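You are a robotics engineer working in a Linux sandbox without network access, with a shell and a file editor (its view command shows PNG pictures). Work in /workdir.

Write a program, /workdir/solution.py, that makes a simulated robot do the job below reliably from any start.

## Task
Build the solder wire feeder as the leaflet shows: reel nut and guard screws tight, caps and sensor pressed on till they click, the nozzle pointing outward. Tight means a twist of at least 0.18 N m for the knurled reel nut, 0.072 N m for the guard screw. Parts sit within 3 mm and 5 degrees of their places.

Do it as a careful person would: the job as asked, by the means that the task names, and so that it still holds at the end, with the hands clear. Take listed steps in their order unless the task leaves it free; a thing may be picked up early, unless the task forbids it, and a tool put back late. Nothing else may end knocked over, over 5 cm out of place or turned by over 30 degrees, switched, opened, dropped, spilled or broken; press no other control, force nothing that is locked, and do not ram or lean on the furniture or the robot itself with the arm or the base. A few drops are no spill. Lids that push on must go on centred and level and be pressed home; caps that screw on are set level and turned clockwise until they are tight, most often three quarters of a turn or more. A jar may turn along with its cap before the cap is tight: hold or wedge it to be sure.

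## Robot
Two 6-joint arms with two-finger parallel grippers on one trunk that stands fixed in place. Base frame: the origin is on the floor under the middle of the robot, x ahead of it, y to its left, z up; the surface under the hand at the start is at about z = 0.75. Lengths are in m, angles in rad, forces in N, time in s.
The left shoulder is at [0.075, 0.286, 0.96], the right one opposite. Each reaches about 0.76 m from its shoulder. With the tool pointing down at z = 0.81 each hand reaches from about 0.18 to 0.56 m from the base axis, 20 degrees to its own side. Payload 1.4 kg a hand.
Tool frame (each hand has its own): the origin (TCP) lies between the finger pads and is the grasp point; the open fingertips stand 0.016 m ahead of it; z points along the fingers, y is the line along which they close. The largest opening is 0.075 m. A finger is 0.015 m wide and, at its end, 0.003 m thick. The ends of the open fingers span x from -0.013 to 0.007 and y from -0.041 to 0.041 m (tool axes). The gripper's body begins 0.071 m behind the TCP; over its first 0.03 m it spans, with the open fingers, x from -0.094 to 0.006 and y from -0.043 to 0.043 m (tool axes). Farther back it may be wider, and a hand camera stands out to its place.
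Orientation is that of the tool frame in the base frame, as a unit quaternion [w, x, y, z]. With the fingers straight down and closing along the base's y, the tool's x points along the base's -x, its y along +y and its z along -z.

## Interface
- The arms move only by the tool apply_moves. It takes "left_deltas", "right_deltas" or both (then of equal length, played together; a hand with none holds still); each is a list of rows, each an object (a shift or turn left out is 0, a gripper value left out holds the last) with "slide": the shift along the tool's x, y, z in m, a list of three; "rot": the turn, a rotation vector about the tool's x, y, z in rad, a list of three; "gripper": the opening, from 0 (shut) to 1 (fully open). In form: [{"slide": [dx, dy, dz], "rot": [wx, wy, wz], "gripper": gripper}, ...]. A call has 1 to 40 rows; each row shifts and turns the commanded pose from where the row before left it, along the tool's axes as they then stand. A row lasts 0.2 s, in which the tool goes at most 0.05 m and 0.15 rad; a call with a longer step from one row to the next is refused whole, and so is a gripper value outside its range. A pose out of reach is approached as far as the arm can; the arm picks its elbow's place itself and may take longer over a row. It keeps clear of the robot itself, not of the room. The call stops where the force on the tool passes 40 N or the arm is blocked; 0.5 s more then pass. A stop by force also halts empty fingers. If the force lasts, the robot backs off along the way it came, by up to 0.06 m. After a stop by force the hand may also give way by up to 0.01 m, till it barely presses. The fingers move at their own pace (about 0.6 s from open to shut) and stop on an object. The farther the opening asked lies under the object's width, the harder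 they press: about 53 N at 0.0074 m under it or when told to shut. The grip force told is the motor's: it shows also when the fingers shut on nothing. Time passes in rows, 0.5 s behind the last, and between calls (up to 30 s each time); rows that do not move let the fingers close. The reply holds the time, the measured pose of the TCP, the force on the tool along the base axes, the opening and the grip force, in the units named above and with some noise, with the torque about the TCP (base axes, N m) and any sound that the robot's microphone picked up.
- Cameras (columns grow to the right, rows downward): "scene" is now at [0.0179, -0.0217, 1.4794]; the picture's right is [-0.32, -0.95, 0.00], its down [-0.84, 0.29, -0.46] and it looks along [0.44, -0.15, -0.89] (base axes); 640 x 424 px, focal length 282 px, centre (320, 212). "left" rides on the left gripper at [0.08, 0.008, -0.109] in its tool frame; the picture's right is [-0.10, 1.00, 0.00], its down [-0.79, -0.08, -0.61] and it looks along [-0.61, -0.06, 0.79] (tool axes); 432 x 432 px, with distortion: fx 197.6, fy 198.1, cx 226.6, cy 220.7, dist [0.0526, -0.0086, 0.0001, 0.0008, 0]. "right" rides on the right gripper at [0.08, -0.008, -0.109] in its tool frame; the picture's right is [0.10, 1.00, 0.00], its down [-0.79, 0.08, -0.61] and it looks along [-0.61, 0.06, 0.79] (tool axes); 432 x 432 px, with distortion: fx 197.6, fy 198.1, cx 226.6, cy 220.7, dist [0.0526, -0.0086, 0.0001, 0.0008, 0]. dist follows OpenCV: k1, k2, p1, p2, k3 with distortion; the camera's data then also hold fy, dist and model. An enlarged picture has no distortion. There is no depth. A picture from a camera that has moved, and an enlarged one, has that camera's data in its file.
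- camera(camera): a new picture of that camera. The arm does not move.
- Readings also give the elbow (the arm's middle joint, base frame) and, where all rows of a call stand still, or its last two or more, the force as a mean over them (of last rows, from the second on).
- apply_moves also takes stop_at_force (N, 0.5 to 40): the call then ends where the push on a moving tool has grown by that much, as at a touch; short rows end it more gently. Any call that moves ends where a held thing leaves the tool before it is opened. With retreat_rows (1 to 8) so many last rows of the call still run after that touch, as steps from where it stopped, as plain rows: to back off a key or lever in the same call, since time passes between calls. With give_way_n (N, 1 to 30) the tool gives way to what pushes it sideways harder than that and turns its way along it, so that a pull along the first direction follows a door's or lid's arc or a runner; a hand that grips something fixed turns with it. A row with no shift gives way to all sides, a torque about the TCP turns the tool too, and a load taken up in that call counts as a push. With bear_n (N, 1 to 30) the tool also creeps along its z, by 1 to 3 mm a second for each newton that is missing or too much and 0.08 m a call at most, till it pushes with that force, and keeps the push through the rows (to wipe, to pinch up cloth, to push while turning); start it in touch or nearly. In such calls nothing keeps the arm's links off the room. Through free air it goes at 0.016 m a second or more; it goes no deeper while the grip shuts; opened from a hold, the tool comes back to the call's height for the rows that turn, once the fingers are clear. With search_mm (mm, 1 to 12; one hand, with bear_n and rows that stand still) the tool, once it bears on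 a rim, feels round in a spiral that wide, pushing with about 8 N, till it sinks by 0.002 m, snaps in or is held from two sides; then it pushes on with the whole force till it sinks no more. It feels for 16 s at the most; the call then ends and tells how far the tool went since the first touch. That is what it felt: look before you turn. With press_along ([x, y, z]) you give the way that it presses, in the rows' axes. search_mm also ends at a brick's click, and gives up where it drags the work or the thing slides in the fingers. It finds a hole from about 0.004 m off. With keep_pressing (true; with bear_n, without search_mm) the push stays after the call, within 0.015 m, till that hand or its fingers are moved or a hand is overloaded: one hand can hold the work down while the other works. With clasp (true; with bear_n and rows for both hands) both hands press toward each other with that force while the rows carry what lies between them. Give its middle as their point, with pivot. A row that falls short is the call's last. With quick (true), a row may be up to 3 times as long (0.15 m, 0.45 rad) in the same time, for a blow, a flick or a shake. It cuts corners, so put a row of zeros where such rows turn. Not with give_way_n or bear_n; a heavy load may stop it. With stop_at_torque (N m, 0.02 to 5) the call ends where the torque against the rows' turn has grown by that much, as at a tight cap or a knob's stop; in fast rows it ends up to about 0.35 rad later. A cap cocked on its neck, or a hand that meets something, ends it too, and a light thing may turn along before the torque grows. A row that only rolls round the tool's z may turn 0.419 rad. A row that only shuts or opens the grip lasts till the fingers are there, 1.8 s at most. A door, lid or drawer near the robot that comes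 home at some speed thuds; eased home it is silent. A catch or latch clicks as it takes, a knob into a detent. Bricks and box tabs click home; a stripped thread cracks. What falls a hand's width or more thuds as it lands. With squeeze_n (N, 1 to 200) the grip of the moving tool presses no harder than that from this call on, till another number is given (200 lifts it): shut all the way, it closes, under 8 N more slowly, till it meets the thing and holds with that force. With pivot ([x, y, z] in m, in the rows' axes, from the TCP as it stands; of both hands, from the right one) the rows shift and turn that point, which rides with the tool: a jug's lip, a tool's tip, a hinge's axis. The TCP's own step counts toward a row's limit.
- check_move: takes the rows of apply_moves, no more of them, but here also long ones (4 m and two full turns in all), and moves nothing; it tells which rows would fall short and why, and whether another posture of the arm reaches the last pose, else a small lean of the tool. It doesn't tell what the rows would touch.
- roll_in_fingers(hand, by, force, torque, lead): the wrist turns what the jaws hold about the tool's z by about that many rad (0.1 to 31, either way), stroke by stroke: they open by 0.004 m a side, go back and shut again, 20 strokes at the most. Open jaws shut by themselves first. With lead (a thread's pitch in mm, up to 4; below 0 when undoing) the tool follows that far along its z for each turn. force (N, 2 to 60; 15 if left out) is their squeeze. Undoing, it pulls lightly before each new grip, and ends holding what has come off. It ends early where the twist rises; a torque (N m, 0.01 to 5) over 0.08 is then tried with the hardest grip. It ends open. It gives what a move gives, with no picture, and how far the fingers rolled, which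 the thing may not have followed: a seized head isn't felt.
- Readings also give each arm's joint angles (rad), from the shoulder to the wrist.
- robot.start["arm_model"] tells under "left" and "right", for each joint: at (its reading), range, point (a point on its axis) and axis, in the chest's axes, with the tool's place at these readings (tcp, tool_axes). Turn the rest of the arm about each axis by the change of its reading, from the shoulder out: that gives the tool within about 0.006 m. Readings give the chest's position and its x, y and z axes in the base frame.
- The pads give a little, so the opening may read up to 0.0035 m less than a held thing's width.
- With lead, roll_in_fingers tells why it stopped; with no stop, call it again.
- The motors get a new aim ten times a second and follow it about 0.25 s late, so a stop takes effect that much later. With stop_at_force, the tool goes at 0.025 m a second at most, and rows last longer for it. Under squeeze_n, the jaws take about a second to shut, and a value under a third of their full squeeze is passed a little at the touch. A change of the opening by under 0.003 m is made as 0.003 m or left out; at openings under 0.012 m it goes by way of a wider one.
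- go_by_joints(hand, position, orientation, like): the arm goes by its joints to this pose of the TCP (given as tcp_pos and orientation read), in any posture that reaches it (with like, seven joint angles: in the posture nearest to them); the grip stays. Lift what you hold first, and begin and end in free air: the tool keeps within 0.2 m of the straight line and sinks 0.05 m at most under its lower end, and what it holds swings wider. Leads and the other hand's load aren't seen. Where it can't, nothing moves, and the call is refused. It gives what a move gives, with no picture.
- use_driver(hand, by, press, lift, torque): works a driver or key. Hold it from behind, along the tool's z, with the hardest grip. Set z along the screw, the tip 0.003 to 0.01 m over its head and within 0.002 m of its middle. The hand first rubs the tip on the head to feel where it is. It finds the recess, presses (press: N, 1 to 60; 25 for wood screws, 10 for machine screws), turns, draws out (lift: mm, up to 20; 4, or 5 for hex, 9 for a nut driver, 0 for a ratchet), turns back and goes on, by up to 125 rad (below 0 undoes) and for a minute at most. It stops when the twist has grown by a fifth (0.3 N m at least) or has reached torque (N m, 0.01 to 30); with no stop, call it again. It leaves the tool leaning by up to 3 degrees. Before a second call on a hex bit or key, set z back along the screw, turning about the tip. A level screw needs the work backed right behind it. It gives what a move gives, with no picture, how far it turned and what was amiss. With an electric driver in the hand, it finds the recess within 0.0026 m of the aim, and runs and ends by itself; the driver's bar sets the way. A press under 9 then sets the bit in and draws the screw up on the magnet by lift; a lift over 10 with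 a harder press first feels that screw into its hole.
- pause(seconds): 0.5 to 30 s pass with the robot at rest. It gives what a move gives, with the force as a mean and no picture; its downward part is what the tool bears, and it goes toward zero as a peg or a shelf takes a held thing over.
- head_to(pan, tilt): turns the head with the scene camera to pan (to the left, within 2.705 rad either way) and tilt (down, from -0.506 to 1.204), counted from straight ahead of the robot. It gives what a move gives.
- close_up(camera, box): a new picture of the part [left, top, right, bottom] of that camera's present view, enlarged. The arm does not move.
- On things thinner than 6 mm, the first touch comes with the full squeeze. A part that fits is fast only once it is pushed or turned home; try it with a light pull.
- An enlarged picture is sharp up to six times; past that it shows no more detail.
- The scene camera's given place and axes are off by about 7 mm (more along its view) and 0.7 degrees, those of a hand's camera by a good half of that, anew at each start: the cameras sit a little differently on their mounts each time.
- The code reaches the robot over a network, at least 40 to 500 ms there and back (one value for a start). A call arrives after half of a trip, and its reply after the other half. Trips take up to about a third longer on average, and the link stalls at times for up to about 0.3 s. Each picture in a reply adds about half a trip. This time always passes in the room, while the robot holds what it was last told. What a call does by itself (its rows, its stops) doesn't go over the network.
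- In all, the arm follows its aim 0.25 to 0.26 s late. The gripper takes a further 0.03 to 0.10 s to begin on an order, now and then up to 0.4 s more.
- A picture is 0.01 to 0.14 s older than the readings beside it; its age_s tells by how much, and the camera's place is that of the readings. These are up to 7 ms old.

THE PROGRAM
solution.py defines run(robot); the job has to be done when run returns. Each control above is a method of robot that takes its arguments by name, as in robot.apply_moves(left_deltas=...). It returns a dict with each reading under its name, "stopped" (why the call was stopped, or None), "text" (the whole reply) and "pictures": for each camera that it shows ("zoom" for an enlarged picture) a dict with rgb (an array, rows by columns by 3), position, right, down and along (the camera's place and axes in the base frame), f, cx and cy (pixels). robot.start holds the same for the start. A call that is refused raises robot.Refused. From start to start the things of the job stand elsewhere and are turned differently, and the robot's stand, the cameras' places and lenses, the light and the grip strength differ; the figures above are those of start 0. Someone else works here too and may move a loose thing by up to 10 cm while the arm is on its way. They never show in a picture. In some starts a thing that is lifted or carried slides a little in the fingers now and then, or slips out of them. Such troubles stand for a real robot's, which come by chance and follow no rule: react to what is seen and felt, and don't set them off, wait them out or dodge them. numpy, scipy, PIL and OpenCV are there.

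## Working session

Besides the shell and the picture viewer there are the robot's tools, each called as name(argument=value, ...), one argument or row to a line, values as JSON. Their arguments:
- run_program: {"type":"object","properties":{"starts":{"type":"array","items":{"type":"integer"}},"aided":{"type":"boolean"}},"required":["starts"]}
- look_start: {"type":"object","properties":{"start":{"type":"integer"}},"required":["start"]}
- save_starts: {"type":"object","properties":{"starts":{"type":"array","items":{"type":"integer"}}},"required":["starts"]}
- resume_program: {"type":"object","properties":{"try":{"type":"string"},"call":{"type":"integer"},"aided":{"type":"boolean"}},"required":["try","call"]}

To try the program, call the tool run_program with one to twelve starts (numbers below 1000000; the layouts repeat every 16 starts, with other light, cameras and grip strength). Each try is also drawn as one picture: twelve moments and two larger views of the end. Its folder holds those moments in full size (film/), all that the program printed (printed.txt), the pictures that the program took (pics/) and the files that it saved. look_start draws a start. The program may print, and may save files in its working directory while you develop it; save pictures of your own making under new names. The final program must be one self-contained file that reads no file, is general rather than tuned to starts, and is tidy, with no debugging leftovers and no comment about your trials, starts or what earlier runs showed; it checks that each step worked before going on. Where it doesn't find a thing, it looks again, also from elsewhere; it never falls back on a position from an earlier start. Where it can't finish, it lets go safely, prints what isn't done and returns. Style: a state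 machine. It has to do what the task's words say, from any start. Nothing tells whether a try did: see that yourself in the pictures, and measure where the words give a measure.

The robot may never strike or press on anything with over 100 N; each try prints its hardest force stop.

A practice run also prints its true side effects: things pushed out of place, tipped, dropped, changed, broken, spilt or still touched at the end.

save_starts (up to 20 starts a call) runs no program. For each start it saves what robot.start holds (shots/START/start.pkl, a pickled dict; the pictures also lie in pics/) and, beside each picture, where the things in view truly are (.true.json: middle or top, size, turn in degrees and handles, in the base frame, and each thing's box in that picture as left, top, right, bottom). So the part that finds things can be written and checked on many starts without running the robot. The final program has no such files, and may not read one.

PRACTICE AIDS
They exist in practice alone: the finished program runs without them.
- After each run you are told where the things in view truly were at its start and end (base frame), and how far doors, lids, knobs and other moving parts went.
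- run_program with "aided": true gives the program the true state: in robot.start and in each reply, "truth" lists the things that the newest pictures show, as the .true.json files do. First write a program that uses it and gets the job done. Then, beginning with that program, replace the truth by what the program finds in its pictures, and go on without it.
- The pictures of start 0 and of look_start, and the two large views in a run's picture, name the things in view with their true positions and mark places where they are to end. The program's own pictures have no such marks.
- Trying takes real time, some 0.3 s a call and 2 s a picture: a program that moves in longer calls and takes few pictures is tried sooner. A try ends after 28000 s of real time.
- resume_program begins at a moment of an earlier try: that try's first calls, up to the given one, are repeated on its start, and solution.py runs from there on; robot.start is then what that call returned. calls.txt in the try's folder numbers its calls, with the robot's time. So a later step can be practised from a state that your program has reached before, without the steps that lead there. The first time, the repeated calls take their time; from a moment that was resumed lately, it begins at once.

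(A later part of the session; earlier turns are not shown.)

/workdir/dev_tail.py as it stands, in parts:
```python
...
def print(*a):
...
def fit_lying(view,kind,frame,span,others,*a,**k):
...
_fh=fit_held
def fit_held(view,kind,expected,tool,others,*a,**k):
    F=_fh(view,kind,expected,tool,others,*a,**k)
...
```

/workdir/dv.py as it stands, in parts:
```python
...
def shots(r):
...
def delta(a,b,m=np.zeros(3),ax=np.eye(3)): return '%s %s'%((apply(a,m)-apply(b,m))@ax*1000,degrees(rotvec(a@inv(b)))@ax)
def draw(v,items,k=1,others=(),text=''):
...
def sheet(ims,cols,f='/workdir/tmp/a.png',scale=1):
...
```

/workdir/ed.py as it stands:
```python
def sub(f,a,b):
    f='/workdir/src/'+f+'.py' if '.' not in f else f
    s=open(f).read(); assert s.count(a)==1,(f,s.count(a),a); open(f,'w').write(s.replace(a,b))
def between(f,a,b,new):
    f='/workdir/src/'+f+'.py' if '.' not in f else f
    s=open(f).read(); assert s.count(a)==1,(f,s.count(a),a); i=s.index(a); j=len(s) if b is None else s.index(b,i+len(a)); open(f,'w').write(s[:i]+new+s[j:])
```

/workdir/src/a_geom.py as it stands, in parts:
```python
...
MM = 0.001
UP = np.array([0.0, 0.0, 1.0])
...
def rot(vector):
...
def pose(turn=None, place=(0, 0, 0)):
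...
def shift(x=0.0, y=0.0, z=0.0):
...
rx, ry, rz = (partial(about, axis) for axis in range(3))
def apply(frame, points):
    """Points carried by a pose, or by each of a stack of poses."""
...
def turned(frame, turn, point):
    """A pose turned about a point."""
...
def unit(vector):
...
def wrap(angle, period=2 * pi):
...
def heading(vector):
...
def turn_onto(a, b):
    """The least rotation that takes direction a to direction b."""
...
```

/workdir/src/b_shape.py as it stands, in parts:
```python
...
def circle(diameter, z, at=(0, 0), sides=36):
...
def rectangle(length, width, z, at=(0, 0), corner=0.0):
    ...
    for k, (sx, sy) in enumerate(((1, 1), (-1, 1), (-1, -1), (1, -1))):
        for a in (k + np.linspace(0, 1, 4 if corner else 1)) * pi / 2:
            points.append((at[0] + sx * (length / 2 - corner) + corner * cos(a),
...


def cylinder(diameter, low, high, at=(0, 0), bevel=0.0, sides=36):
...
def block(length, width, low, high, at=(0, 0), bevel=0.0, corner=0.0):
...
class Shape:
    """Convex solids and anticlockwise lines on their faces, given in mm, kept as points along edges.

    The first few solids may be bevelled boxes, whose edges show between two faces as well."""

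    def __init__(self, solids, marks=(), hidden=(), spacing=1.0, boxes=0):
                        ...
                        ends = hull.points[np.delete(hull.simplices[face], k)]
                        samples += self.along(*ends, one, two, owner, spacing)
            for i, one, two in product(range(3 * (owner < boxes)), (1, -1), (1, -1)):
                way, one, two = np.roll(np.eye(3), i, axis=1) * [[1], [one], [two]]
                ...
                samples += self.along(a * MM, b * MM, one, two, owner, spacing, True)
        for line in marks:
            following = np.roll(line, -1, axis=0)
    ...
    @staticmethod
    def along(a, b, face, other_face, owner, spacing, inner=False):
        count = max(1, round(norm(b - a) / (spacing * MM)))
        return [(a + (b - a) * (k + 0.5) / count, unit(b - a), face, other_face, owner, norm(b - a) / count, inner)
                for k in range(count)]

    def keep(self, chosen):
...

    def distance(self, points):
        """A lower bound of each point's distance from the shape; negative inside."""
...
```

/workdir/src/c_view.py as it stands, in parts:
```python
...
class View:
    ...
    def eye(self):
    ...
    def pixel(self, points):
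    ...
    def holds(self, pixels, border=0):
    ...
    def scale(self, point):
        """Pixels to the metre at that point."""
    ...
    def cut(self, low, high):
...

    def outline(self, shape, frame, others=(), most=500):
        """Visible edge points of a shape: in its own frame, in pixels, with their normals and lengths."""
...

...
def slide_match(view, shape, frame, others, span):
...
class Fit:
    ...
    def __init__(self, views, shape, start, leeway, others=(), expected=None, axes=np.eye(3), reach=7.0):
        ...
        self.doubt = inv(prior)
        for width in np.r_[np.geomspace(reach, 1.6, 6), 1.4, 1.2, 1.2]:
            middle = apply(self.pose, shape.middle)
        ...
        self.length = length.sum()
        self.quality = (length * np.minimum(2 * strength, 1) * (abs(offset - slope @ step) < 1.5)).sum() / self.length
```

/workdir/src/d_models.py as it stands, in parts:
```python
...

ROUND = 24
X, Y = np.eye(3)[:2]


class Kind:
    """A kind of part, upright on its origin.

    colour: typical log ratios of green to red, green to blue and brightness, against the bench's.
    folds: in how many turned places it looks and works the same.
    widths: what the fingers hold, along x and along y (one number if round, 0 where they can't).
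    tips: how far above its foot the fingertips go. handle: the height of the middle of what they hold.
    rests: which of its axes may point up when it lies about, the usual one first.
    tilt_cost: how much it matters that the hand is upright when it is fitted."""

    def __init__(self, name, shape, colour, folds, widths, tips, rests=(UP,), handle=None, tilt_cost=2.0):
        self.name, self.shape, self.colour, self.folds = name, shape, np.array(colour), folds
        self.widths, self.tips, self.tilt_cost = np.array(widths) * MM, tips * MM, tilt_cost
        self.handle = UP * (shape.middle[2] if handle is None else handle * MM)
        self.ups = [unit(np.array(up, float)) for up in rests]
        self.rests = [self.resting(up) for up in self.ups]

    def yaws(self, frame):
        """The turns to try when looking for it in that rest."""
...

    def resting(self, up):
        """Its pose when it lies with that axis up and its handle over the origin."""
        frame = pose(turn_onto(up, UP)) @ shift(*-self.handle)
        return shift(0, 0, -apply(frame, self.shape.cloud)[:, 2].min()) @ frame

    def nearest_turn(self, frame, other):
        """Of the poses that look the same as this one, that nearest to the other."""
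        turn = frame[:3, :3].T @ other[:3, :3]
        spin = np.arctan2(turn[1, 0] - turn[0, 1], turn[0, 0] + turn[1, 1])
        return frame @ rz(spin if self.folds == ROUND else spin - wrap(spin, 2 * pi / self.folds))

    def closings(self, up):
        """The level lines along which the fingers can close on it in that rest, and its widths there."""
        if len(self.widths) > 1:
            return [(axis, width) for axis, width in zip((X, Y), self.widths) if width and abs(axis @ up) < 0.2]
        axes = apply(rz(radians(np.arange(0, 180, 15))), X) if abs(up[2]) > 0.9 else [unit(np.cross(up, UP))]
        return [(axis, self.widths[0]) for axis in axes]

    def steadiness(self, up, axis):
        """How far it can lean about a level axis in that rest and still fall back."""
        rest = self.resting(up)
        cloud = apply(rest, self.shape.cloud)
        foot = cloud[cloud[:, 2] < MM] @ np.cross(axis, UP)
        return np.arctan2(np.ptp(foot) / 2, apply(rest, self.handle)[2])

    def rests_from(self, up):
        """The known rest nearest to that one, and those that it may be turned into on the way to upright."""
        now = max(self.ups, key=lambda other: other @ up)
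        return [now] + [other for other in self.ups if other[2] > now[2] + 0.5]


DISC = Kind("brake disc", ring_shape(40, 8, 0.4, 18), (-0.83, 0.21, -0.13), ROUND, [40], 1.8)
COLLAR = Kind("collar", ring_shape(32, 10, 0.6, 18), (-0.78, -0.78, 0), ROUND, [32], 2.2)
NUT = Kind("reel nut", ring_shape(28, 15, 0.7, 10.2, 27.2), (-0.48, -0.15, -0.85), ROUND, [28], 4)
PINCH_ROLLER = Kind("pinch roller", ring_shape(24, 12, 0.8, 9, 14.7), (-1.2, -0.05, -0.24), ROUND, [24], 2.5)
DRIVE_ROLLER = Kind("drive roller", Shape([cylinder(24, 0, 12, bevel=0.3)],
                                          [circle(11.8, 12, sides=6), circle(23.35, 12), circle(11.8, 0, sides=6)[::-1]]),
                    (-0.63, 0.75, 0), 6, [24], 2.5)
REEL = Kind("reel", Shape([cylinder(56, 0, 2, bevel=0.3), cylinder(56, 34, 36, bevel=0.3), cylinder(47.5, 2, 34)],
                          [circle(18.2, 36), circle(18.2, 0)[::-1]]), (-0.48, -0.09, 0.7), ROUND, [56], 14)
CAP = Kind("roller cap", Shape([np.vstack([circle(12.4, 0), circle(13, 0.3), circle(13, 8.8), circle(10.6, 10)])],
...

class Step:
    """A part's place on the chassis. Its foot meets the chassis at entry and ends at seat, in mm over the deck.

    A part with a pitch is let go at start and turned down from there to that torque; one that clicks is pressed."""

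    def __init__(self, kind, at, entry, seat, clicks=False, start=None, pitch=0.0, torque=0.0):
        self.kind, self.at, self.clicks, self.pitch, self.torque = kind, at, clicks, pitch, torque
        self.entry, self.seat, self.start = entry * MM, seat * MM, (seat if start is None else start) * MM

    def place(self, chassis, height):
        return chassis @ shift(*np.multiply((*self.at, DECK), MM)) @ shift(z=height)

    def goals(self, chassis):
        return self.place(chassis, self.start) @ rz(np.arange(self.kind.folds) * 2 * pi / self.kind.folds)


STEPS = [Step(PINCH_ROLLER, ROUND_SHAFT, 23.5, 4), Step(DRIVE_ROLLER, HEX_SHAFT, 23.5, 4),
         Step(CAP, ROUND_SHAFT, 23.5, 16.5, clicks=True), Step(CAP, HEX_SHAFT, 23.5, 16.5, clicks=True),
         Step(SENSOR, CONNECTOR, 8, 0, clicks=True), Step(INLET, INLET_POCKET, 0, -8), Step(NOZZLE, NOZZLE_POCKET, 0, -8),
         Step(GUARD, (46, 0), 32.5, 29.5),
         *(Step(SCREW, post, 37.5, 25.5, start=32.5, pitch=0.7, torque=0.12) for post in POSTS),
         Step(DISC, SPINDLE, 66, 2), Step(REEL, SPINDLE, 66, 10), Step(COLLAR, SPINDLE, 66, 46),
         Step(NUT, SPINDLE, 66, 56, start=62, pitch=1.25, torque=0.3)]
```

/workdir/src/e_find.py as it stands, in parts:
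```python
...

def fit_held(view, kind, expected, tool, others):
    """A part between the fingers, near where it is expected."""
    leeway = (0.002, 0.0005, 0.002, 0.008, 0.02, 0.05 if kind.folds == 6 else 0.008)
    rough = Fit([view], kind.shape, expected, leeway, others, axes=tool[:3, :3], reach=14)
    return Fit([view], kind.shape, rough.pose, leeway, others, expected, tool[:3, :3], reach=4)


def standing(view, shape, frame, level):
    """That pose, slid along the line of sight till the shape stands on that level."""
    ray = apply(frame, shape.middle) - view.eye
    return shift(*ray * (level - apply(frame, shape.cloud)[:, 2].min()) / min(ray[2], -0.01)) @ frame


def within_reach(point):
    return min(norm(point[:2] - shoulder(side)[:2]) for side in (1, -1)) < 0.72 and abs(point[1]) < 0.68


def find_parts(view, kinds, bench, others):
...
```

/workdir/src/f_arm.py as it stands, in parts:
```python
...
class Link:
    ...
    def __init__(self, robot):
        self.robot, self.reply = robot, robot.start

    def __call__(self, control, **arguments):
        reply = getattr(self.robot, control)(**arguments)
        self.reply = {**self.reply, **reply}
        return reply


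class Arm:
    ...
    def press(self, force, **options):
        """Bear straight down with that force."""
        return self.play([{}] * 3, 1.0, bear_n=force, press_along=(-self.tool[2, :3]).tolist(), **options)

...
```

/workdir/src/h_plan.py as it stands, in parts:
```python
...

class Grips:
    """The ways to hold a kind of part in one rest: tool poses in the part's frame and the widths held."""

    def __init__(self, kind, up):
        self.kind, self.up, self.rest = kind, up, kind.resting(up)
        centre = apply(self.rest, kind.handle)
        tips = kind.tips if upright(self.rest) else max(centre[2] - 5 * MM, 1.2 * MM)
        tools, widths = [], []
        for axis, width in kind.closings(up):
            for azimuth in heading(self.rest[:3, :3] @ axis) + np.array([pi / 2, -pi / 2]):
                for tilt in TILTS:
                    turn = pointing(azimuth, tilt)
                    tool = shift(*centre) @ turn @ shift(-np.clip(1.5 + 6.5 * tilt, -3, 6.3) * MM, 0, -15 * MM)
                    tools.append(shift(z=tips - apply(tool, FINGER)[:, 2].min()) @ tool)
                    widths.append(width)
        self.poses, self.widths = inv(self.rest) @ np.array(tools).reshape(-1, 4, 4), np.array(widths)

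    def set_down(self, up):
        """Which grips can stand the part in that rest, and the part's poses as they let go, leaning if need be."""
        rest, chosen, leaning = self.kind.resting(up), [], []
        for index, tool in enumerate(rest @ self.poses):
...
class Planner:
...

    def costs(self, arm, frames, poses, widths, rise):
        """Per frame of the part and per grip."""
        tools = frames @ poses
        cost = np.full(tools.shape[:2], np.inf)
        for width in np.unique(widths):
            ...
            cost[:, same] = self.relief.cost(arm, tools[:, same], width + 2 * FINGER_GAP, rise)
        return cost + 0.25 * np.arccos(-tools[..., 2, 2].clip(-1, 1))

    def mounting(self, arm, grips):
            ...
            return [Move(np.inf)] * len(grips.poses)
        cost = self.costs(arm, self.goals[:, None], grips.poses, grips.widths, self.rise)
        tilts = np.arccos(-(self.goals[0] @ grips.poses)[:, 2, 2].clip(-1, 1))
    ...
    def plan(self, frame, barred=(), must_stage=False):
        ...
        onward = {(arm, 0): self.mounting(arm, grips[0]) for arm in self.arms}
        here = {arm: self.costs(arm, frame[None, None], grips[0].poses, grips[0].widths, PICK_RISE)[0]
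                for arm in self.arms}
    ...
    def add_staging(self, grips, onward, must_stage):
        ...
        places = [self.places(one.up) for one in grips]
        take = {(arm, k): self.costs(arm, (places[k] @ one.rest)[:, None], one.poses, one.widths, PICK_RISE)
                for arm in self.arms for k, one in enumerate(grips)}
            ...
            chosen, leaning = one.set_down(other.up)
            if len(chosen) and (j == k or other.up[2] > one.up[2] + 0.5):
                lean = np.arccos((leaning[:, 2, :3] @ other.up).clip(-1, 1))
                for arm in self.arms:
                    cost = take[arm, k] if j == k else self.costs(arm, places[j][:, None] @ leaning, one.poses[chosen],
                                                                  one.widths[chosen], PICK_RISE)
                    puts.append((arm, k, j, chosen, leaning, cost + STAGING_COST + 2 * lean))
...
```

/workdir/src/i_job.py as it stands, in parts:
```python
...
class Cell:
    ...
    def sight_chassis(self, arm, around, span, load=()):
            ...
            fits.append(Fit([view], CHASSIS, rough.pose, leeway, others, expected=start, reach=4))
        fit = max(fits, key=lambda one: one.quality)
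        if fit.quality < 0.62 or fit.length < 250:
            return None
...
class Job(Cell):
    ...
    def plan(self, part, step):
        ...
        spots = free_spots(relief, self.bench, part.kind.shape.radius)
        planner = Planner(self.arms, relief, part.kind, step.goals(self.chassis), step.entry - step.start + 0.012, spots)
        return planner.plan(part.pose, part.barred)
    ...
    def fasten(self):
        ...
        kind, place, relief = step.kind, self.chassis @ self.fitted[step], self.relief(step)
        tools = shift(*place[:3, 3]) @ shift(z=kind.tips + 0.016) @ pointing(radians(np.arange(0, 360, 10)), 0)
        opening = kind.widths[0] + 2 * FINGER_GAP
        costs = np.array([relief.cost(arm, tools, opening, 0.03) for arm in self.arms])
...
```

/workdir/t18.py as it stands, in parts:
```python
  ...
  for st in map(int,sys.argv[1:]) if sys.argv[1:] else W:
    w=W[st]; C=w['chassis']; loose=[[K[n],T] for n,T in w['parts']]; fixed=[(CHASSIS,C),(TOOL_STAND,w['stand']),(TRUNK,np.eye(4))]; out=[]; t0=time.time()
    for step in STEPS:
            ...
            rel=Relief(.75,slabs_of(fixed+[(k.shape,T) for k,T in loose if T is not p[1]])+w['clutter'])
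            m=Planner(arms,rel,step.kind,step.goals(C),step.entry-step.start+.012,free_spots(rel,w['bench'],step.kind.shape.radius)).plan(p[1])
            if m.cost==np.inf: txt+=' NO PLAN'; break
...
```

View /workdir/tmp/a.png

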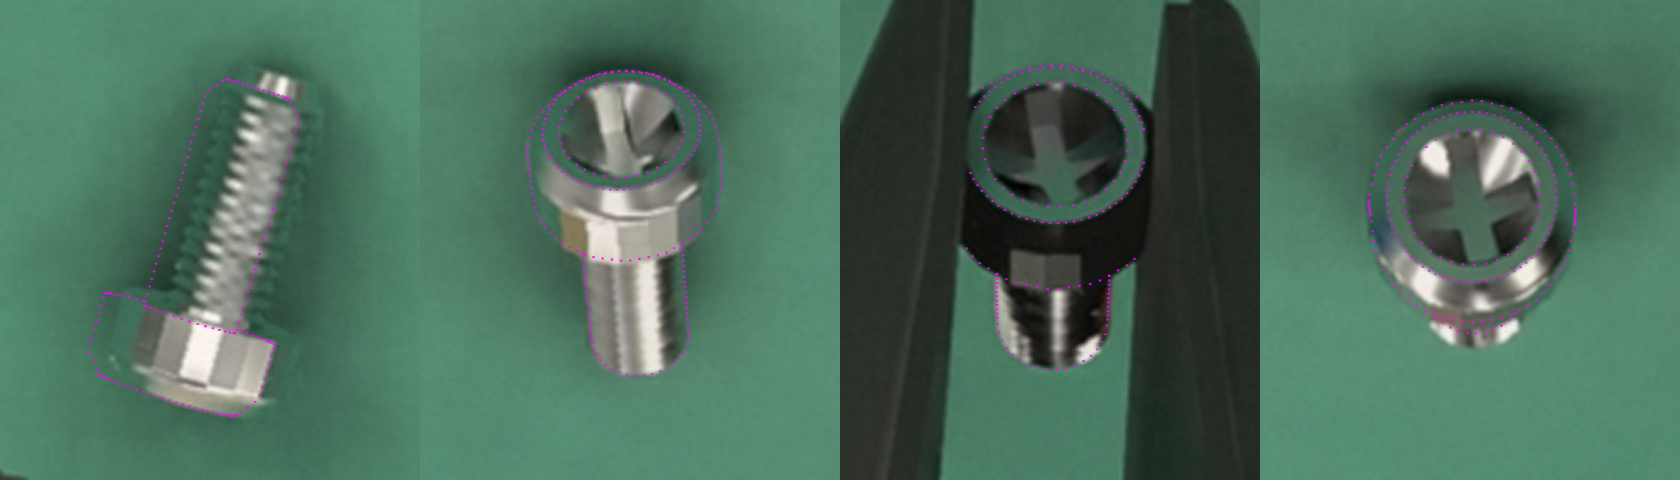

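```bash
cd /workdir; export OMP_NUM_THREADS=1 OPENBLAS_NUM_THREADS=1; python - <<'E'
from ed import *
between('d_models','ROUND = 24','    def yaws','''ROUND = 24
X, Y = np.eye(3)[:2]


class Kind:
    """A kind of part, upright on its origin.

    colour: typical log ratios of green to red, green to blue and brightness, against the bench's.
    folds: in how many turned places it looks and works the same.
    holds: the line along which the fingers close (None for any diameter), the width there and the place that
    comes 5 mm behind the fingertips; the best first.
    rests: which of its axes may point up when it lies about, the usual one first.
    tilt_cost: how much it matters that the hand is upright when it is fitted."""

    def __init__(self, name, shape, colour, folds, holds, rests=(UP, X), tilt_cost=2.0):
        self.name, self.shape, self.colour, self.folds = name, shape, np.array(colour), folds
        self.holds = [(axis, width * MM, np.array(place) * MM) for axis, width, place in holds]
        self.ups, self.tilt_cost = [unit(np.array(up, float)) for up in rests], tilt_cost
        self.rests = [self.resting(up) for up in self.ups]

''')
between('d_models','    def resting','class Step','''    def resting(self, up):
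        """Its pose when it lies over the origin with that axis up."""
        frame = pose(turn_onto(up, UP)) @ shift(*-self.shape.middle)
        return shift(0, 0, -apply(frame, self.shape.cloud)[:, 2].min()) @ frame

    def nearest_turn(self, frame, other):
        """Of the poses that look the same as this one, that nearest to the other."""
        turn = frame[:3, :3].T @ other[:3, :3]
        spin = np.arctan2(turn[1, 0] - turn[0, 1], turn[0, 0] + turn[1, 1]) * (abs(frame[2, 2]) > 0.9)
        return frame @ rz(spin if self.folds == ROUND else spin - wrap(spin, 2 * pi / self.folds))

    def closings(self, up):
        """The holds, with their ranks, whose fingers close level when it lies in that rest."""
        diameters = apply(rz(radians(np.arange(0, 180, 15))), X) if abs(up[2]) > 0.9 else [unit(np.cross(up, UP))]
        return [(rank, line, width, place) for rank, (axis, width, place) in enumerate(self.holds)
                for line in (diameters if axis is None else [axis]) if abs(line @ up) < 0.25]

    def steadiness(self, up, axis):
        """How far it can lean about a level axis in that rest and still fall back."""
        rest = self.resting(up)
        cloud = apply(rest, self.shape.cloud)
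        foot = cloud[cloud[:, 2] < 0.3 * MM] @ np.cross(axis, UP)
        return np.arctan2(np.ptp(foot) / 2, apply(rest, self.shape.middle)[2])

    def rests_from(self, up):
        """The known rest nearest to that one, and those that it may be turned into on the way to upright."""
        now = max(self.ups, key=lambda other: other @ up)
        return [now] + [other for other in self.ups if other[2] > now[2] + 0.1]


def ring(name, shape, colour, depth, folds=ROUND, **more):
    diameter = (shape.high - shape.low)[0] / MM
    return Kind(name, shape, colour, folds, [(None, diameter, (0, 0, depth))], **more)


DISC = ring("brake disc", ring_shape(40, 8, 0.4, 18), (-0.83, 0.21, -0.13), 6.8)
COLLAR = ring("collar", ring_shape(32, 10, 0.6, 18), (-0.78, -0.78, 0), 7.2)
NUT = ring("reel nut", ring_shape(28, 15, 0.7, 10.2, 27.2), (-0.48, -0.15, -0.85), 9)
PINCH_ROLLER = ring("pinch roller", ring_shape(24, 12, 0.8, 9, 14.7), (-1.2, -0.05, -0.24), 7.5)
DRIVE_ROLLER = ring("drive roller", Shape([cylinder(24, 0, 12, bevel=0.3)], [
    circle(11.8, 12, sides=6), circle(23.35, 12), circle(11.8, 0, sides=6)[::-1]]), (-0.63, 0.75, 0), 7.5, 6)
REEL = ring("reel", Shape([cylinder(56, 34, 36, bevel=0.3), cylinder(56, 0, 2, bevel=0.3), cylinder(47.5, 2, 34)],
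                          [circle(18.2, 36), circle(18.2, 0)[::-1]]), (-0.48, -0.09, 0.7), 19)
CAP = ring("roller cap", Shape([np.vstack([circle(12.4, 0), circle(13, 0.3), circle(13, 8.8), circle(10.6, 10)])],
                               [circle(10.6, 10), circle(8.5, 0)[::-1]], spacing=0.7),
           (-0.47, -0.11, 0.58), 7.5, rests=(UP, X, -UP))
INLET = Kind("inlet guide", Shape([block(14, 22, 0, 28, bevel=0.6)], boxes=1), (-0.68, 1.25, 0), 2,
             [(X, 14, (0, 0, 19)), (Y, 22, (0, 0, 19)), (UP, 28, (0, 0, 14))], (UP, X, Y, -UP))
NOZZLE = Kind("nozzle", Shape([block(14, 22, 0, 28, bevel=0.6),
                               along_x(np.vstack([circle(5, 10, sides=16), circle(2.4, 30, sides=16)]), 19.5)],
                              hidden=[along_x(cylinder(9, 7, 10, sides=6), 19.5)], boxes=1), (-0.44, -0.12, -0.62), 1,
              [(Y, 22, (0, 0, 19)), (UP, 28, (0, 0, 14)), (X, 14, (0, 0, 29.5)), (X, 14, (0, 0, 6))],
              (UP, (-0.62, 0, 0.78), X, Y, -Y, (-0.3, 0, -0.95), -UP))
SENSOR = Kind("sensor", Shape([block(16, 28, 0, 11.8, bevel=0.6)] +
                              [block(16, 10, 11.8, 22, (0, y), 0.6) for y in (9, -9)],
                              [circle(3.2, 22.01, (0, y)) for y in (9, -9)], boxes=3), (-0.46, -0.14, 0.23), 2,
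              [(X, 16, (0, 0, 11)), (Y, 28, (0, 0, 11)), (UP, 22, (0, 0, 11))], (X, UP, Y, -UP))
GUARD = Kind("guard", Shape([block(46, 92, 0, 8, bevel=0.3, corner=4.7)],
                            [rectangle(28, 44.4, 8), rectangle(28, 44.4, 0)[::-1]] +
                            [circle(5.4, 8, (0, y)) for y in (36, -36)] +
                            [circle(11, 0, (0, y))[::-1] for y in (36, -36)]), (-1.0, 0.72, 0.04), 2,
             [(X, 46, (0, 0, 7)), (Y, 23.8, (0, 34.1, 7)), (Y, 23.8, (0, -34.1, 7))], (UP, X, -UP))
SCREW = Kind("guard screw", Shape([np.vstack([circle(d, z, sides=16) for d, z in ((9.1, 12), (9.1, 14.9), (7.4, 16))]),
                                   np.vstack([circle(3.3, 0), circle(4.9, 0.9), circle(4.9, 12)])],
                                  [circle(7.4, 16), circle(5.9, 16)], spacing=0.5), (-0.36, -0.09, 0.06), ROUND,
             [(None, 9, (0, 0, 13.6)), (UP, 16.5, (0, 0, 8))], [(1, 0, 0.2), -UP], tilt_cost=1.0)


''')
between('d_models','class Step',None,'''class Step:
    """A part's place on the chassis. Its foot meets the chassis at entry and ends at seat, in mm over the deck.

    A part with a pitch is let go at start and turned down from there to that torque; one that clicks is pressed."""

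    def __init__(self, kind, at, entry, seat, clicks=False, start=None, pitch=0.0, torque=0.0):
        self.kind, self.at, self.clicks, self.pitch, self.torque = kind, at, clicks, pitch, torque
        self.entry, self.seat, self.start = entry * MM, seat * MM, (seat if start is None else start) * MM
        self.rise = (66 * MM if at == SPINDLE else self.entry) - self.start + 0.012

    def place(self, chassis, height):
        return chassis @ shift(*np.multiply((*self.at, DECK), MM)) @ shift(z=height)

    def goals(self, chassis):
        return self.place(chassis, self.start) @ rz(np.arange(self.kind.folds) * 2 * pi / self.kind.folds)


STEPS = [Step(PINCH_ROLLER, ROUND_SHAFT, 23.5, 4), Step(DRIVE_ROLLER, HEX_SHAFT, 23.5, 4),
         Step(CAP, ROUND_SHAFT, 23.5, 16.5, clicks=True), Step(CAP, HEX_SHAFT, 23.5, 16.5, clicks=True),
         Step(SENSOR, CONNECTOR, 8, 0, clicks=True), Step(INLET, INLET_POCKET, 0, -8), Step(NOZZLE, NOZZLE_POCKET, 0, -8),
         Step(GUARD, (46, 0), 32.5, 30),
         *(Step(SCREW, post, 38, 26, start=32.5, pitch=0.8, torque=0.12) for post in POSTS),
         Step(DISC, SPINDLE, 54.5, 2), Step(REEL, SPINDLE, 54.5, 10), Step(COLLAR, SPINDLE, 54.5, 46),
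         Step(NUT, SPINDLE, 66, 56, start=62, pitch=1.25, torque=0.3)]
KINDS = DISC, COLLAR, NUT, PINCH_ROLLER, DRIVE_ROLLER, REEL, CAP, INLET, NOZZLE, SENSOR, GUARD, SCREW
''')
between('h_plan','class Grips','    def set_down','''class Grips:
    """The ways to hold a kind of part in one rest: tool poses in the part's frame, the widths held and their costs."""

    def __init__(self, kind, up):
        self.kind, self.up, self.rest = kind, up, kind.resting(up)
        tools, widths, tolls = [], [], []
        for rank, line, width, place in kind.closings(up):
            centre = apply(self.rest, place)
            tips = max(centre[2] - 5 * MM, 0.8 * MM)
            for side, tilt in product((pi / 2, -pi / 2), TILTS):
                turn = pointing(heading(self.rest[:3, :3] @ line) + side, tilt)
                tool = shift(*centre) @ turn @ shift(-np.clip(1.5 + 6.5 * tilt, -3, 6.3) * MM, 0, -15 * MM)
                tool = inv(self.rest) @ shift(z=tips - apply(tool, FINGER)[:, 2].min()) @ tool
                if not kind.shape.juts_into(apply(tool, fingers(width + 2 * MM))):
                    tools.append(tool)
                    widths.append(width)
                    tolls.append((0, 0.2, 1)[min(rank, 2)])
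        self.poses, self.widths, self.tolls = np.array(tools).reshape(-1, 4, 4), np.array(widths), np.array(tolls)

''')
between('b_shape','    def distance',None,'''    def juts_into(self, points):
        """Whether any solid but the first comes within 1.5 mm of one of these points."""
        return any(((points @ p[:, :3].T + p[:, 3]).max(1) < 0.8 * MM).any() for p in self.planes[1:])
''')
sub('b_shape','within 1.5 mm of','within 0.8 mm of')
s=open('src/h_plan.py').read()
s=s.replace('''    def costs(self, arm, frames, poses, widths, rise):
        """Per frame of the part and per grip."""
        tools = frames @ poses
''','''    def costs(self, arm, frames, grips, rise, chosen=slice(None)):
        """Per frame of the part and per grip."""
        tools, widths = frames @ grips.poses[chosen], grips.widths[chosen]
''').replace('return cost + 0.25 *','return cost + grips.tolls[chosen] / 2 + 0.25 *')
s=s.replace('grips.poses, grips.widths, self.rise)','grips, self.rise)').replace('grips[0].poses, grips[0].widths, PICK_RISE)','grips[0], PICK_RISE)').replace('one.poses, one.widths, PICK_RISE)','one, PICK_RISE)')
s=s.replace('''self.costs(arm, places[j][:, None] @ leaning, one.poses[chosen],
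                                                                  one.widths[chosen], PICK_RISE)''','''self.costs(arm, places[j][:, None] @ leaning, one, PICK_RISE, chosen)''').replace('other.up[2] > one.up[2] + 0.5','other.up[2] > one.up[2] + 0.1')
open('src/h_plan.py','w').write(s)
sub('f_arm','''        self.robot, self.reply = robot, robot.start
''','''        self.robot, self.reply, self.clicks = robot, robot.start, 0
''')
sub('f_arm','''        self.reply = {**self.reply, **reply}
''','''        self.reply = {**self.reply, **reply}
        self.clicks += any(line.startswith("heard") and ("snap" in line or "click" in line)
                           for line in reply["text"].splitlines())
''')
sub('f_arm','''        return self.play([{}] * 3, 1.0, bear_n=force, press_along=(-self.tool[2, :3]).tolist(), **options)''','''        below = inv(self.read) @ forward(self.side, self.solve(shift(z=-0.005) @ self.tool))
        return self.play([{}] * 3, 1.0, bear_n=force, press_along=unit(below[:3, 3]).tolist(), **options)''')
s=open('src/i_job.py').read().replace('step.entry - step.start + 0.012','step.rise').replace('kind.tips + 0.016','kind.holds[0][2][2] + 0.015').replace('kind.widths[0]','kind.holds[0][1]')
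open('src/i_job.py','w').write(s)
E
grep -n "tips\|handle\|\.widths\|\.distance" src/[a-z]_*.py | grep -v '"""'; sed -i 's/(TRUNK,np.eye(4))/(TRUNK,TRUNK_POSE)/; s/step.entry-step.start+.012/step.rise/' t18.py; python t18.py 45
```

```text
src/d_models.py:73:    comes 5 mm behind the fingertips; the best first.
src/g_room.py:46:    inside = cv2.distanceTransform(np.uint8(mask), cv2.DIST_L2, 3) / mm
src/h_plan.py:17:            tips = max(centre[2] - 5 * MM, 0.8 * MM)
src/h_plan.py:21:                tool = inv(self.rest) @ shift(z=tips - apply(tool, FINGER)[:, 2].min()) @ tool
src/h_plan.py:26:        self.poses, self.widths, self.tolls = np.array(tools).reshape(-1, 4, 4), np.array(widths), np.array(tolls)
src/h_plan.py:56:        tools, widths = frames @ grips.poses[chosen], grips.widths[chosen]
src/h_plan.py:71:                for column, grip, width in zip(cost.T, grips.poses, grips.widths)]
src/h_plan.py:122:                        onward[arm, k][index] = Move(column.min(), arm, grips[k].poses[index], grips[k].widths[index],
src/h_plan.py:133:    room = cv2.distanceTransform(np.uint8(~taken), cv2.DIST_L2, 5) * relief.CELLS[6]
45 5s roller [0.5 r t0 r-25>t0 r5]; roller [0.0 r t0 r-81>t0 r17]; er cap [0.2 r t10 r54>t10 r49]; er cap [0.3 r t10 r49>t10 r18]; sensor [4.3 l t-30 r-55>t44 r-78] [0.3 r t10 r76>t10 r29];  guide [0.3 r t-10 r67>t-10 r21]; nozzle [2.0 r t-10 r84>t-10 r11]; guard [0.0 r t0 r51>t0 r18];  screw [5.3 r t10 r-39>t10 r-33] [2.5 r t40 r-38>t-39 r51];  screw [5.1 l t0 r35>t0 r-26] [2.4 r t44 r27>t-35 r85]; e disc [0.6 r t0 r82>t0 r-20]; reel [1.6 r t-10 r26>t-10 r71]; collar [0.6 r t10 r-56>t10 r-7]; el nut [0.5 r t0 r98>t0 r61]
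```

```bash
cd /workdir; export OMP_NUM_THREADS=1 OPENBLAS_NUM_THREADS=1; cat > t23.py <<'E'
from dv import *
S=[s for s in shots('015') if s['tag'] in (120,136,143,153)]+[s for s in shots('013') if s['tag'] in (134,182)]
ims=[]
for s in S:
    v=s['view']; F=Fit([v],SENSOR.shape,s['pose'],(.003,.003,.003,.02,.02,.02),s['others'],reach=4) if s['tag']!=182 and s['tag']!=134 else None
    T=F.pose if F else fit_lying(v,SENSOR,s['start'],.012,s['others'])[1]
    c=np.int32(v.pixel(apply(T,SENSOR.shape.middle))); ims.append(draw(v.cut(c-(125,150),c+(125,150)),[(SENSOR.shape,T)],2,s['others']))
sheet(ims,3)
E
python t23.py
```

```text
(no output)
```

View /workdir/tmp/a.png

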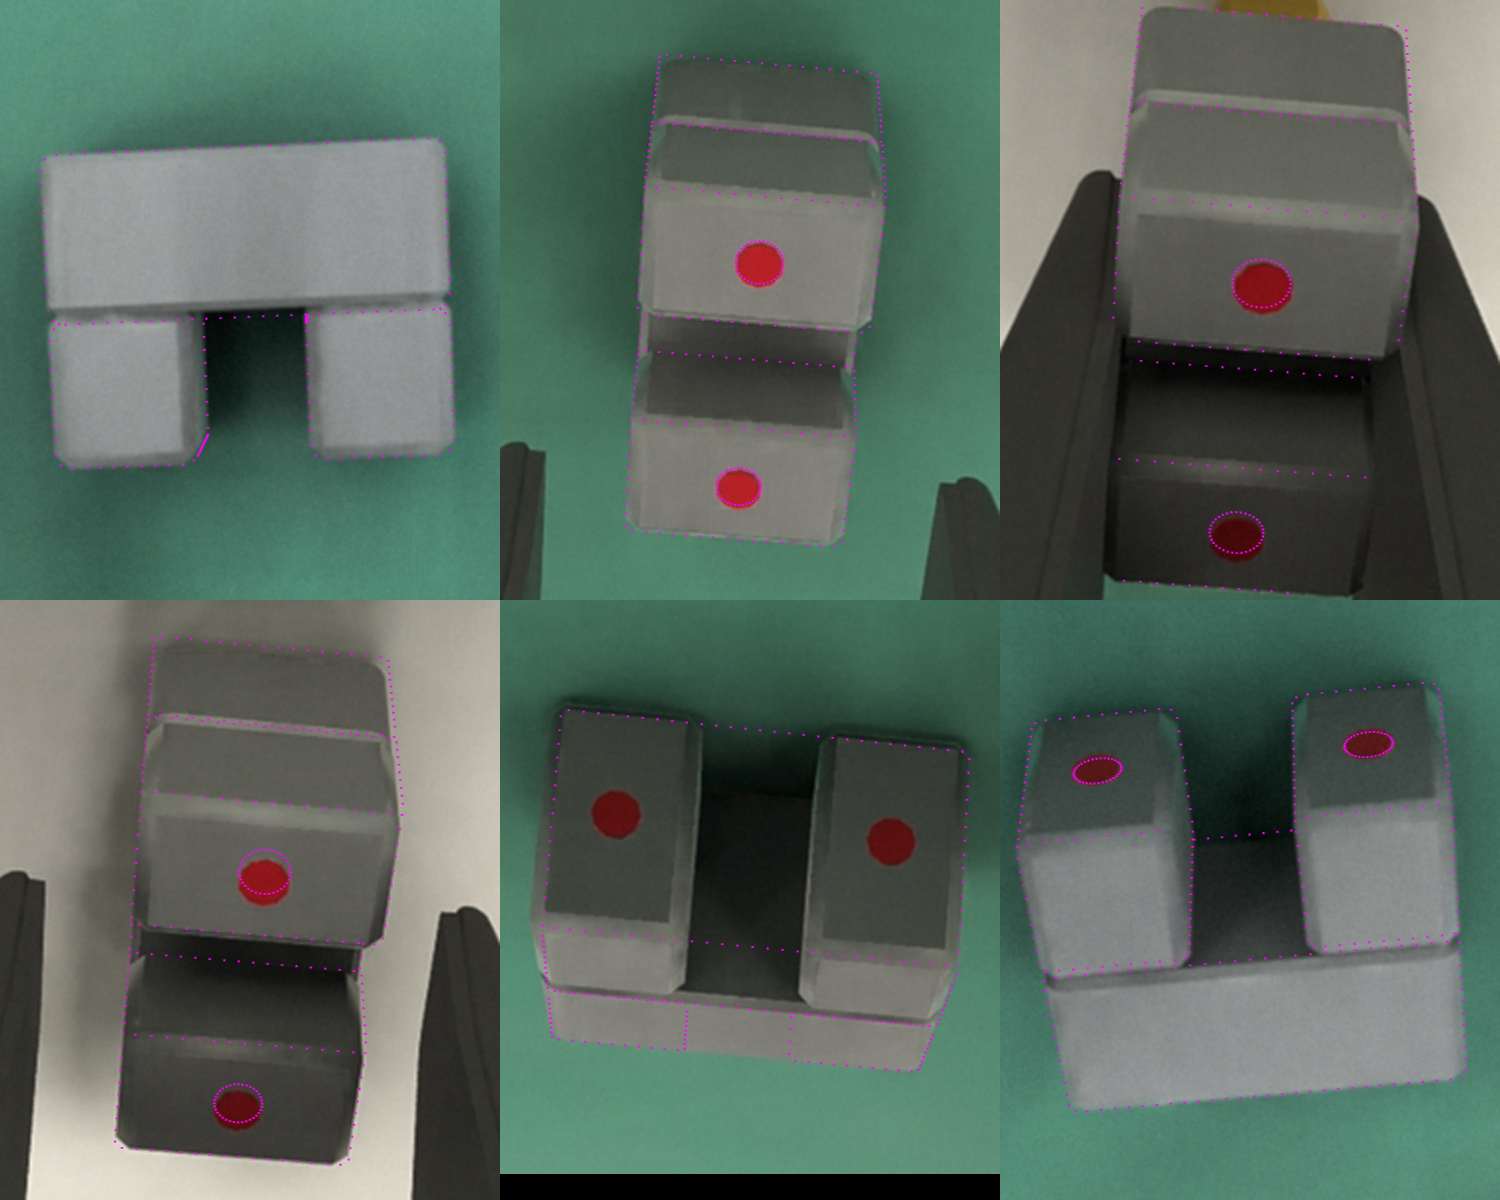

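```bash
cd /workdir; export OMP_NUM_THREADS=1 OPENBLAS_NUM_THREADS=1; python - <<'E'
from ed import *
between('b_shape','''            for i, one, two in product(range(3''','''        for line in marks''','')
sub('b_shape','''                        samples += self.along(*ends, one, two, owner, spacing)
''','''                        for inner in (False, True)[:1 + (owner < boxes)]:
                            samples += self.along(*ends, one, two, owner, spacing, inner)
''')
sub('b_shape','spacing, inner=False):','spacing, inner):')
sub('b_shape','np.linspace(0, 1, 4 if corner else 1)','np.linspace(0, 1, 4 if corner > 1.5 else 2 if corner else 1)')
sub('c_view','''        for width in np.r_[np.geomspace(reach, 1.6, 6), 1.4, 1.2, 1.2]:''','''        grain = np.clip(0.2 * MM * views[0].scale(apply(start, shape.middle)), 1, 1.6)
        for width in np.r_[np.geomspace(reach, 1.6 * grain, 6), np.array([1.4, 1.2, 1.2]) * grain]:''')
sub('c_view','''        self.quality = (length * np.minimum(2 * strength, 1) * (abs(offset - slope @ step) < 1.5)).sum() / self.length
''','''        matched = abs(offset - slope @ step) < 1.5 * grain
        self.quality = (length * np.minimum(2 * strength, 1) * matched).sum() / self.length

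    @property
    def merit(self):
        return self.quality * np.sqrt(self.length)
''')
sub('e_find','    fit = max(fits, key=lambda one: one.quality)\n    return likeness','    fit = max(fits, key=lambda one: one.merit)\n    return likeness')
between('e_find','def fit_held','def standing','''def fit_held(view, kind, expected, tool, others):
    """A part between the fingers: near where it is expected, or wherever it has slid or swung to."""
    def refined(start, slide, swing):
        leeway = (slide, 0.0005, slide, 0.008, swing, 0.05 if kind.folds == 6 else 0.008)
        rough = Fit([view], kind.shape, start, leeway, others, axes=tool[:3, :3], reach=14)
        return Fit([view], kind.shape, rough.pose, leeway, others, start, tool[:3, :3], reach=4)

    pads = apply(tool, (0, 0, 0.01))
    swung = [turned(expected, pose(rot(angle * tool[:3, 1])), pads) for angle in radians(np.arange(-40, 41, 8))]
    matches = sorted((slide_match(view, kind.shape, frame, others, 0.008) for frame in swung), key=lambda one: -one[1])
    slid = max((refined(frame, 0.004, 0.1) for frame, _ in matches[:3]), key=lambda fit: fit.quality)
    plain = max((refined(frame, 0.002, 0.02) for frame in (expected, slide_match(view, kind.shape, expected, others, 0.005)[0])),
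                key=lambda fit: fit.quality)
    return slid if slid.quality > plain.quality + 0.07 else plain


''')
between('d_models','SENSOR = ','              [(X, 16','''SENSOR = Kind("sensor", Shape([block(16, 28, 0, 12, bevel=0.7, corner=1.4)] +
                              [block(16, 10, 12, 22, (0, y), 1.1, 1.1) for y in (9, -9)],
                              [circle(3.1, 22.2, (0, y)) for y in (9, -9)], boxes=3), (-0.46, -0.14, 0.23), 2,
''')
s=open('src/d_models.py').read().replace('block(14, 22, 0, 28, bevel=0.6)','block(14, 22, 0, 28, bevel=0.7, corner=0.7)').replace('(-0.48, -0.09, 0.7), 19)','(-0.48, -0.09, 0.7), 33)'); open('src/d_models.py','w').write(s)
E
cat > t24.py <<'E'
from dv import *
for r in sys.argv[1].split(','):
  for s in shots(r):
    if sys.argv[2:] and s['name'] not in sys.argv[2:] and getattr(s.get('kind'),'name','').split(' ')[-1] not in sys.argv[2:]: continue
    v=s['view']
    if s['name']=='lying': q,T=fit_lying(v,s['kind'],s['start'],.012,s['others'],height_doubt=.002); T=s['kind'].nearest_turn(T,s['pose'])
    elif s['name']=='held': F=fit_held(v,s['kind'],s['start'],s['tool'],s['others']); q,T=F.quality,F.pose
    elif s['name']=='check': F=Fit([v],s['shape'],s['start'],(.001,.001,.004,.01,.01,.05),s['others'],reach=12); q,T=F.quality,F.pose
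    else: continue
    print(r,s['tag'],s['name'],s['kind'].name[-6:] if 'kind' in s else '','%.2f>%.2f'%(s['q'],q),delta(T,s['pose'],s['shape'].middle))
E
python t24.py 013,015 sensor guide nozzle screw check | sed 's/  */ /g'
```

```text
013 50 check 0.97>0.99 [-0.01 0. 0.02] [ 0.03 0.16 -0.15]
013 73 check 0.91>0.99 [ 0.3 0. -0.37] [-0.35 0.04 0.47]
013 96 check 0.84>0.89 [-0.03 -0. 0.05] [ 0.04 -0.04 0.06]
013 117 check 0.93>0.94 [-0.04 0. 0.07] [ 0.01 -0.1 -0.53]
013 119 lying sensor 0.24>0.66 [ -4.61 -22.67 7.33] [ 0.54 -0.4 -0.55]
013 134 lying sensor 0.38>0.61 [-0.69 -2.86 4.86] [ 0.33 -0.42 1.83]
013 144 lying sensor 0.89>0.63 [0.06 0.03 1.06] [-0.27 -0.31 0.09]
013 152 held sensor 0.81>0.60 [-2.78 2.48 0.76] [-0.58 -1.07 0.49]
013 160 lying sensor 0.10>0.07 [-0.63 -0.54 0.12] [-0.09 -0.08 -6.16]
013 182 lying sensor 0.69>0.65 [-0.66 0.47 1.17] [ -1.41 1.86 -179.89]
015 120 lying sensor 0.86>0.59 [0.2 0.67 1.01] [-0.09 -0.46 -0. ]
015 127 held sensor 0.84>0.57 [0.97 4.87 0.87] [ 0.16 -0.1 0.53]
015 134 lying sensor 0.62>0.72 [-0.48 -0. 1.16] [ 0.28 0.3 -0.02]
015 136 lying sensor 0.71>0.68 [-0.3 0.03 0.86] [ 0.04 0.32 -0.01]
015 143 held sensor 0.58>0.67 [-0.88 0.09 1.61] [-0.15 0.19 -0.1 ]
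015 153 check 0.53>0.64 [ 0.2 -0.05 0.85] [-0.02 0.3 0.01]
015 155 lying guide 0.87>0.82 [ 0.49 -0.12 -1.25] [ 0.15 0.96 -0.1 ]
015 163 held guide 0.82>0.77 [ 0.49 -0.15 -1.01] [ 0.33 1.1 -0.44]
015 171 check 0.90>0.75 [ 0.26 -0. -0.73] [0.02 1.18 0.12]
015 174 lying nozzle 0.88>0.89 [ 0.02 0.02 -0.39] [ 0.05 -0.01 -0.07]
015 180 held nozzle 0.82>0.90 [ 0.15 0.09 -0.2 ] [ 0.35 -0.91 0.1 ]
015 187 lying nozzle 0.29>0.31 [-11.05 -9.88 -0.55] [-0.39 -0.56 9.77]
015 200 lying nozzle 0.45>0.45 [-0.15 -0.07 0.3 ] [-0.07 -0.05 0.14]
015 208 held nozzle 0.37>0.73 [-0.48 4.38 0.38] [46.69 -4.6 -0.21]
015 217 check 0.43>0.44 [ 0.05 -0.29 0.45] [ 0.03 -0.25 -0.2 ]
015 235 check 0.88>0.89 [ 0. 0. -0.01] [ 0. -0.01 -0. ]
015 237 lying screw 0.60>0.68 [-0.52 -0.31 0.26] [-0.02 -0.02 -2.08]
015 246 lying screw 0.55>0.76 [-0.57 0.31 -0.01] [-0.04 0.08 4.32]
015 253 held screw 0.43>0.82 [0.25 1.68 1.83] [-1.19 0.22 0.08]
015 259 lying screw 0.77>0.94 [-0.44 -4.86 2.98] [ 0.04 -0.02 -6.09]
```

```bash
cd /workdir; export OMP_NUM_THREADS=1 OPENBLAS_NUM_THREADS=1; cat > t23.py <<'E'
from dv import *
S=[s for s in shots('015') if s['tag'] in (120,127,143)]
ims=[]
for s in S:
    v=s['view']; T=fit_lying(v,SENSOR,s['start'],.012,s['others'])[1] if s['name']=='lying' else fit_held(v,s['kind'],s['start'],s['tool'],s['others']).pose
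    c=np.int32(v.pixel(apply(T,SENSOR.shape.middle))); ims.append(draw(v.cut(c-(135,130),c+(135,130)),[(SENSOR.shape,T)],2,s['others']))
sheet(ims,3)
E
python t23.py
```

```text
(no output)
```

View /workdir/tmp/a.png

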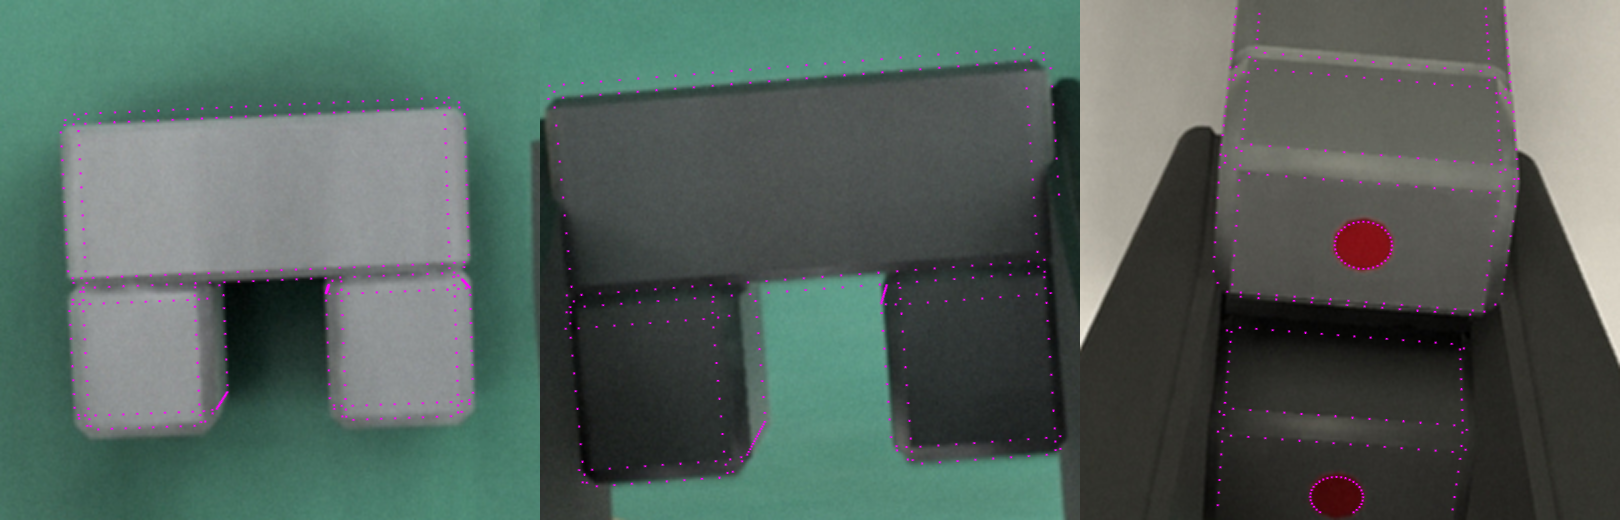

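```bash
cd /workdir; export OMP_NUM_THREADS=1 OPENBLAS_NUM_THREADS=1; python - <<'E'
from ed import *
sub('b_shape','''        count = max(1, round(norm(b - a) / (spacing * MM)))
        return [(a + (b - a) * (k + 0.5) / count, unit(b - a), face, other_face, owner, norm(b - a) / count, inner)
                for k in range(count)]''','''        count = max(1, round(norm(b - a) / (spacing * MM)))
        length = norm(b - a) / count * (0.2 if inner and owner >= 0 else 1)
        return [(a + (b - a) * (k + 0.5) / count, unit(b - a), face, other_face, owner, length, inner)
                for k in range(count)]''')
sub('b_shape','whose edges show between two faces as well','whose edges show faintly between two faces as well')
sub('d_models','bevel=0.7, corner=1.4)','bevel=0.7, corner=0.7)')
sub('c_view','others=(), most=500','others=(), most=700')
E
python t24.py 013,015 sensor guide nozzle | sed 's/  */ /g'; python t23.py
```

```text
013 119 lying sensor 0.24>0.70 [ -4.47 -21.74 7.23] [-0.61 -0.08 -0.47]
013 134 lying sensor 0.38>0.67 [-0.5 -2.24 4.67] [-0.45 0.4 1.2 ]
013 144 lying sensor 0.89>0.82 [0.05 0.04 0.78] [-0.11 -0.33 0.02]
013 152 held sensor 0.81>0.81 [-0.16 0.13 0.18] [-0.34 -0.45 0.43]
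013 160 lying sensor 0.10>0.07 [-3.42 -3.86 0.39] [-0. -0.01 15.8 ]
013 182 lying sensor 0.69>0.78 [-0.53 0.39 0.92] [ -0.79 1.51 -179.7 ]
015 120 lying sensor 0.86>0.74 [ 0.04 -0.02 0.82] [-0.06 -0.35 -0.05]
015 127 held sensor 0.84>0.79 [0.16 0.59 0.22] [-0.33 -0.09 0.46]
015 134 lying sensor 0.62>0.78 [-0.36 -0.01 0.95] [ 0.23 0.3 -0.03]
015 136 lying sensor 0.71>0.77 [-0.25 0.04 0.78] [0.14 0.32 0.01]
015 143 held sensor 0.58>0.77 [-0.75 0.07 1.44] [-0.2 0.33 -0.08]
015 155 lying guide 0.87>0.91 [ 0.43 -0.11 -1.09] [ 0.18 0.91 -0.05]
015 163 held guide 0.82>0.89 [ 0.37 -0.03 -0.72] [0.14 0.95 0.11]
015 174 lying nozzle 0.88>0.94 [ 0.01 0.01 -0.08] [ 0.01 -0.03 -0.03]
015 180 held nozzle 0.82>0.94 [ 0.12 0.08 -0.11] [ 0.3 -0.61 0.08]
015 187 lying nozzle 0.29>0.40 [-9.03 -7.85 -1.09] [-0.21 -0.46 7.57]
015 200 lying nozzle 0.45>0.53 [-0.16 -0.12 0.34] [-0.11 -0.04 0.02]
015 208 held nozzle 0.37>0.88 [-0.49 4.35 -2.33] [35.4 -3.76 -0.19]
```

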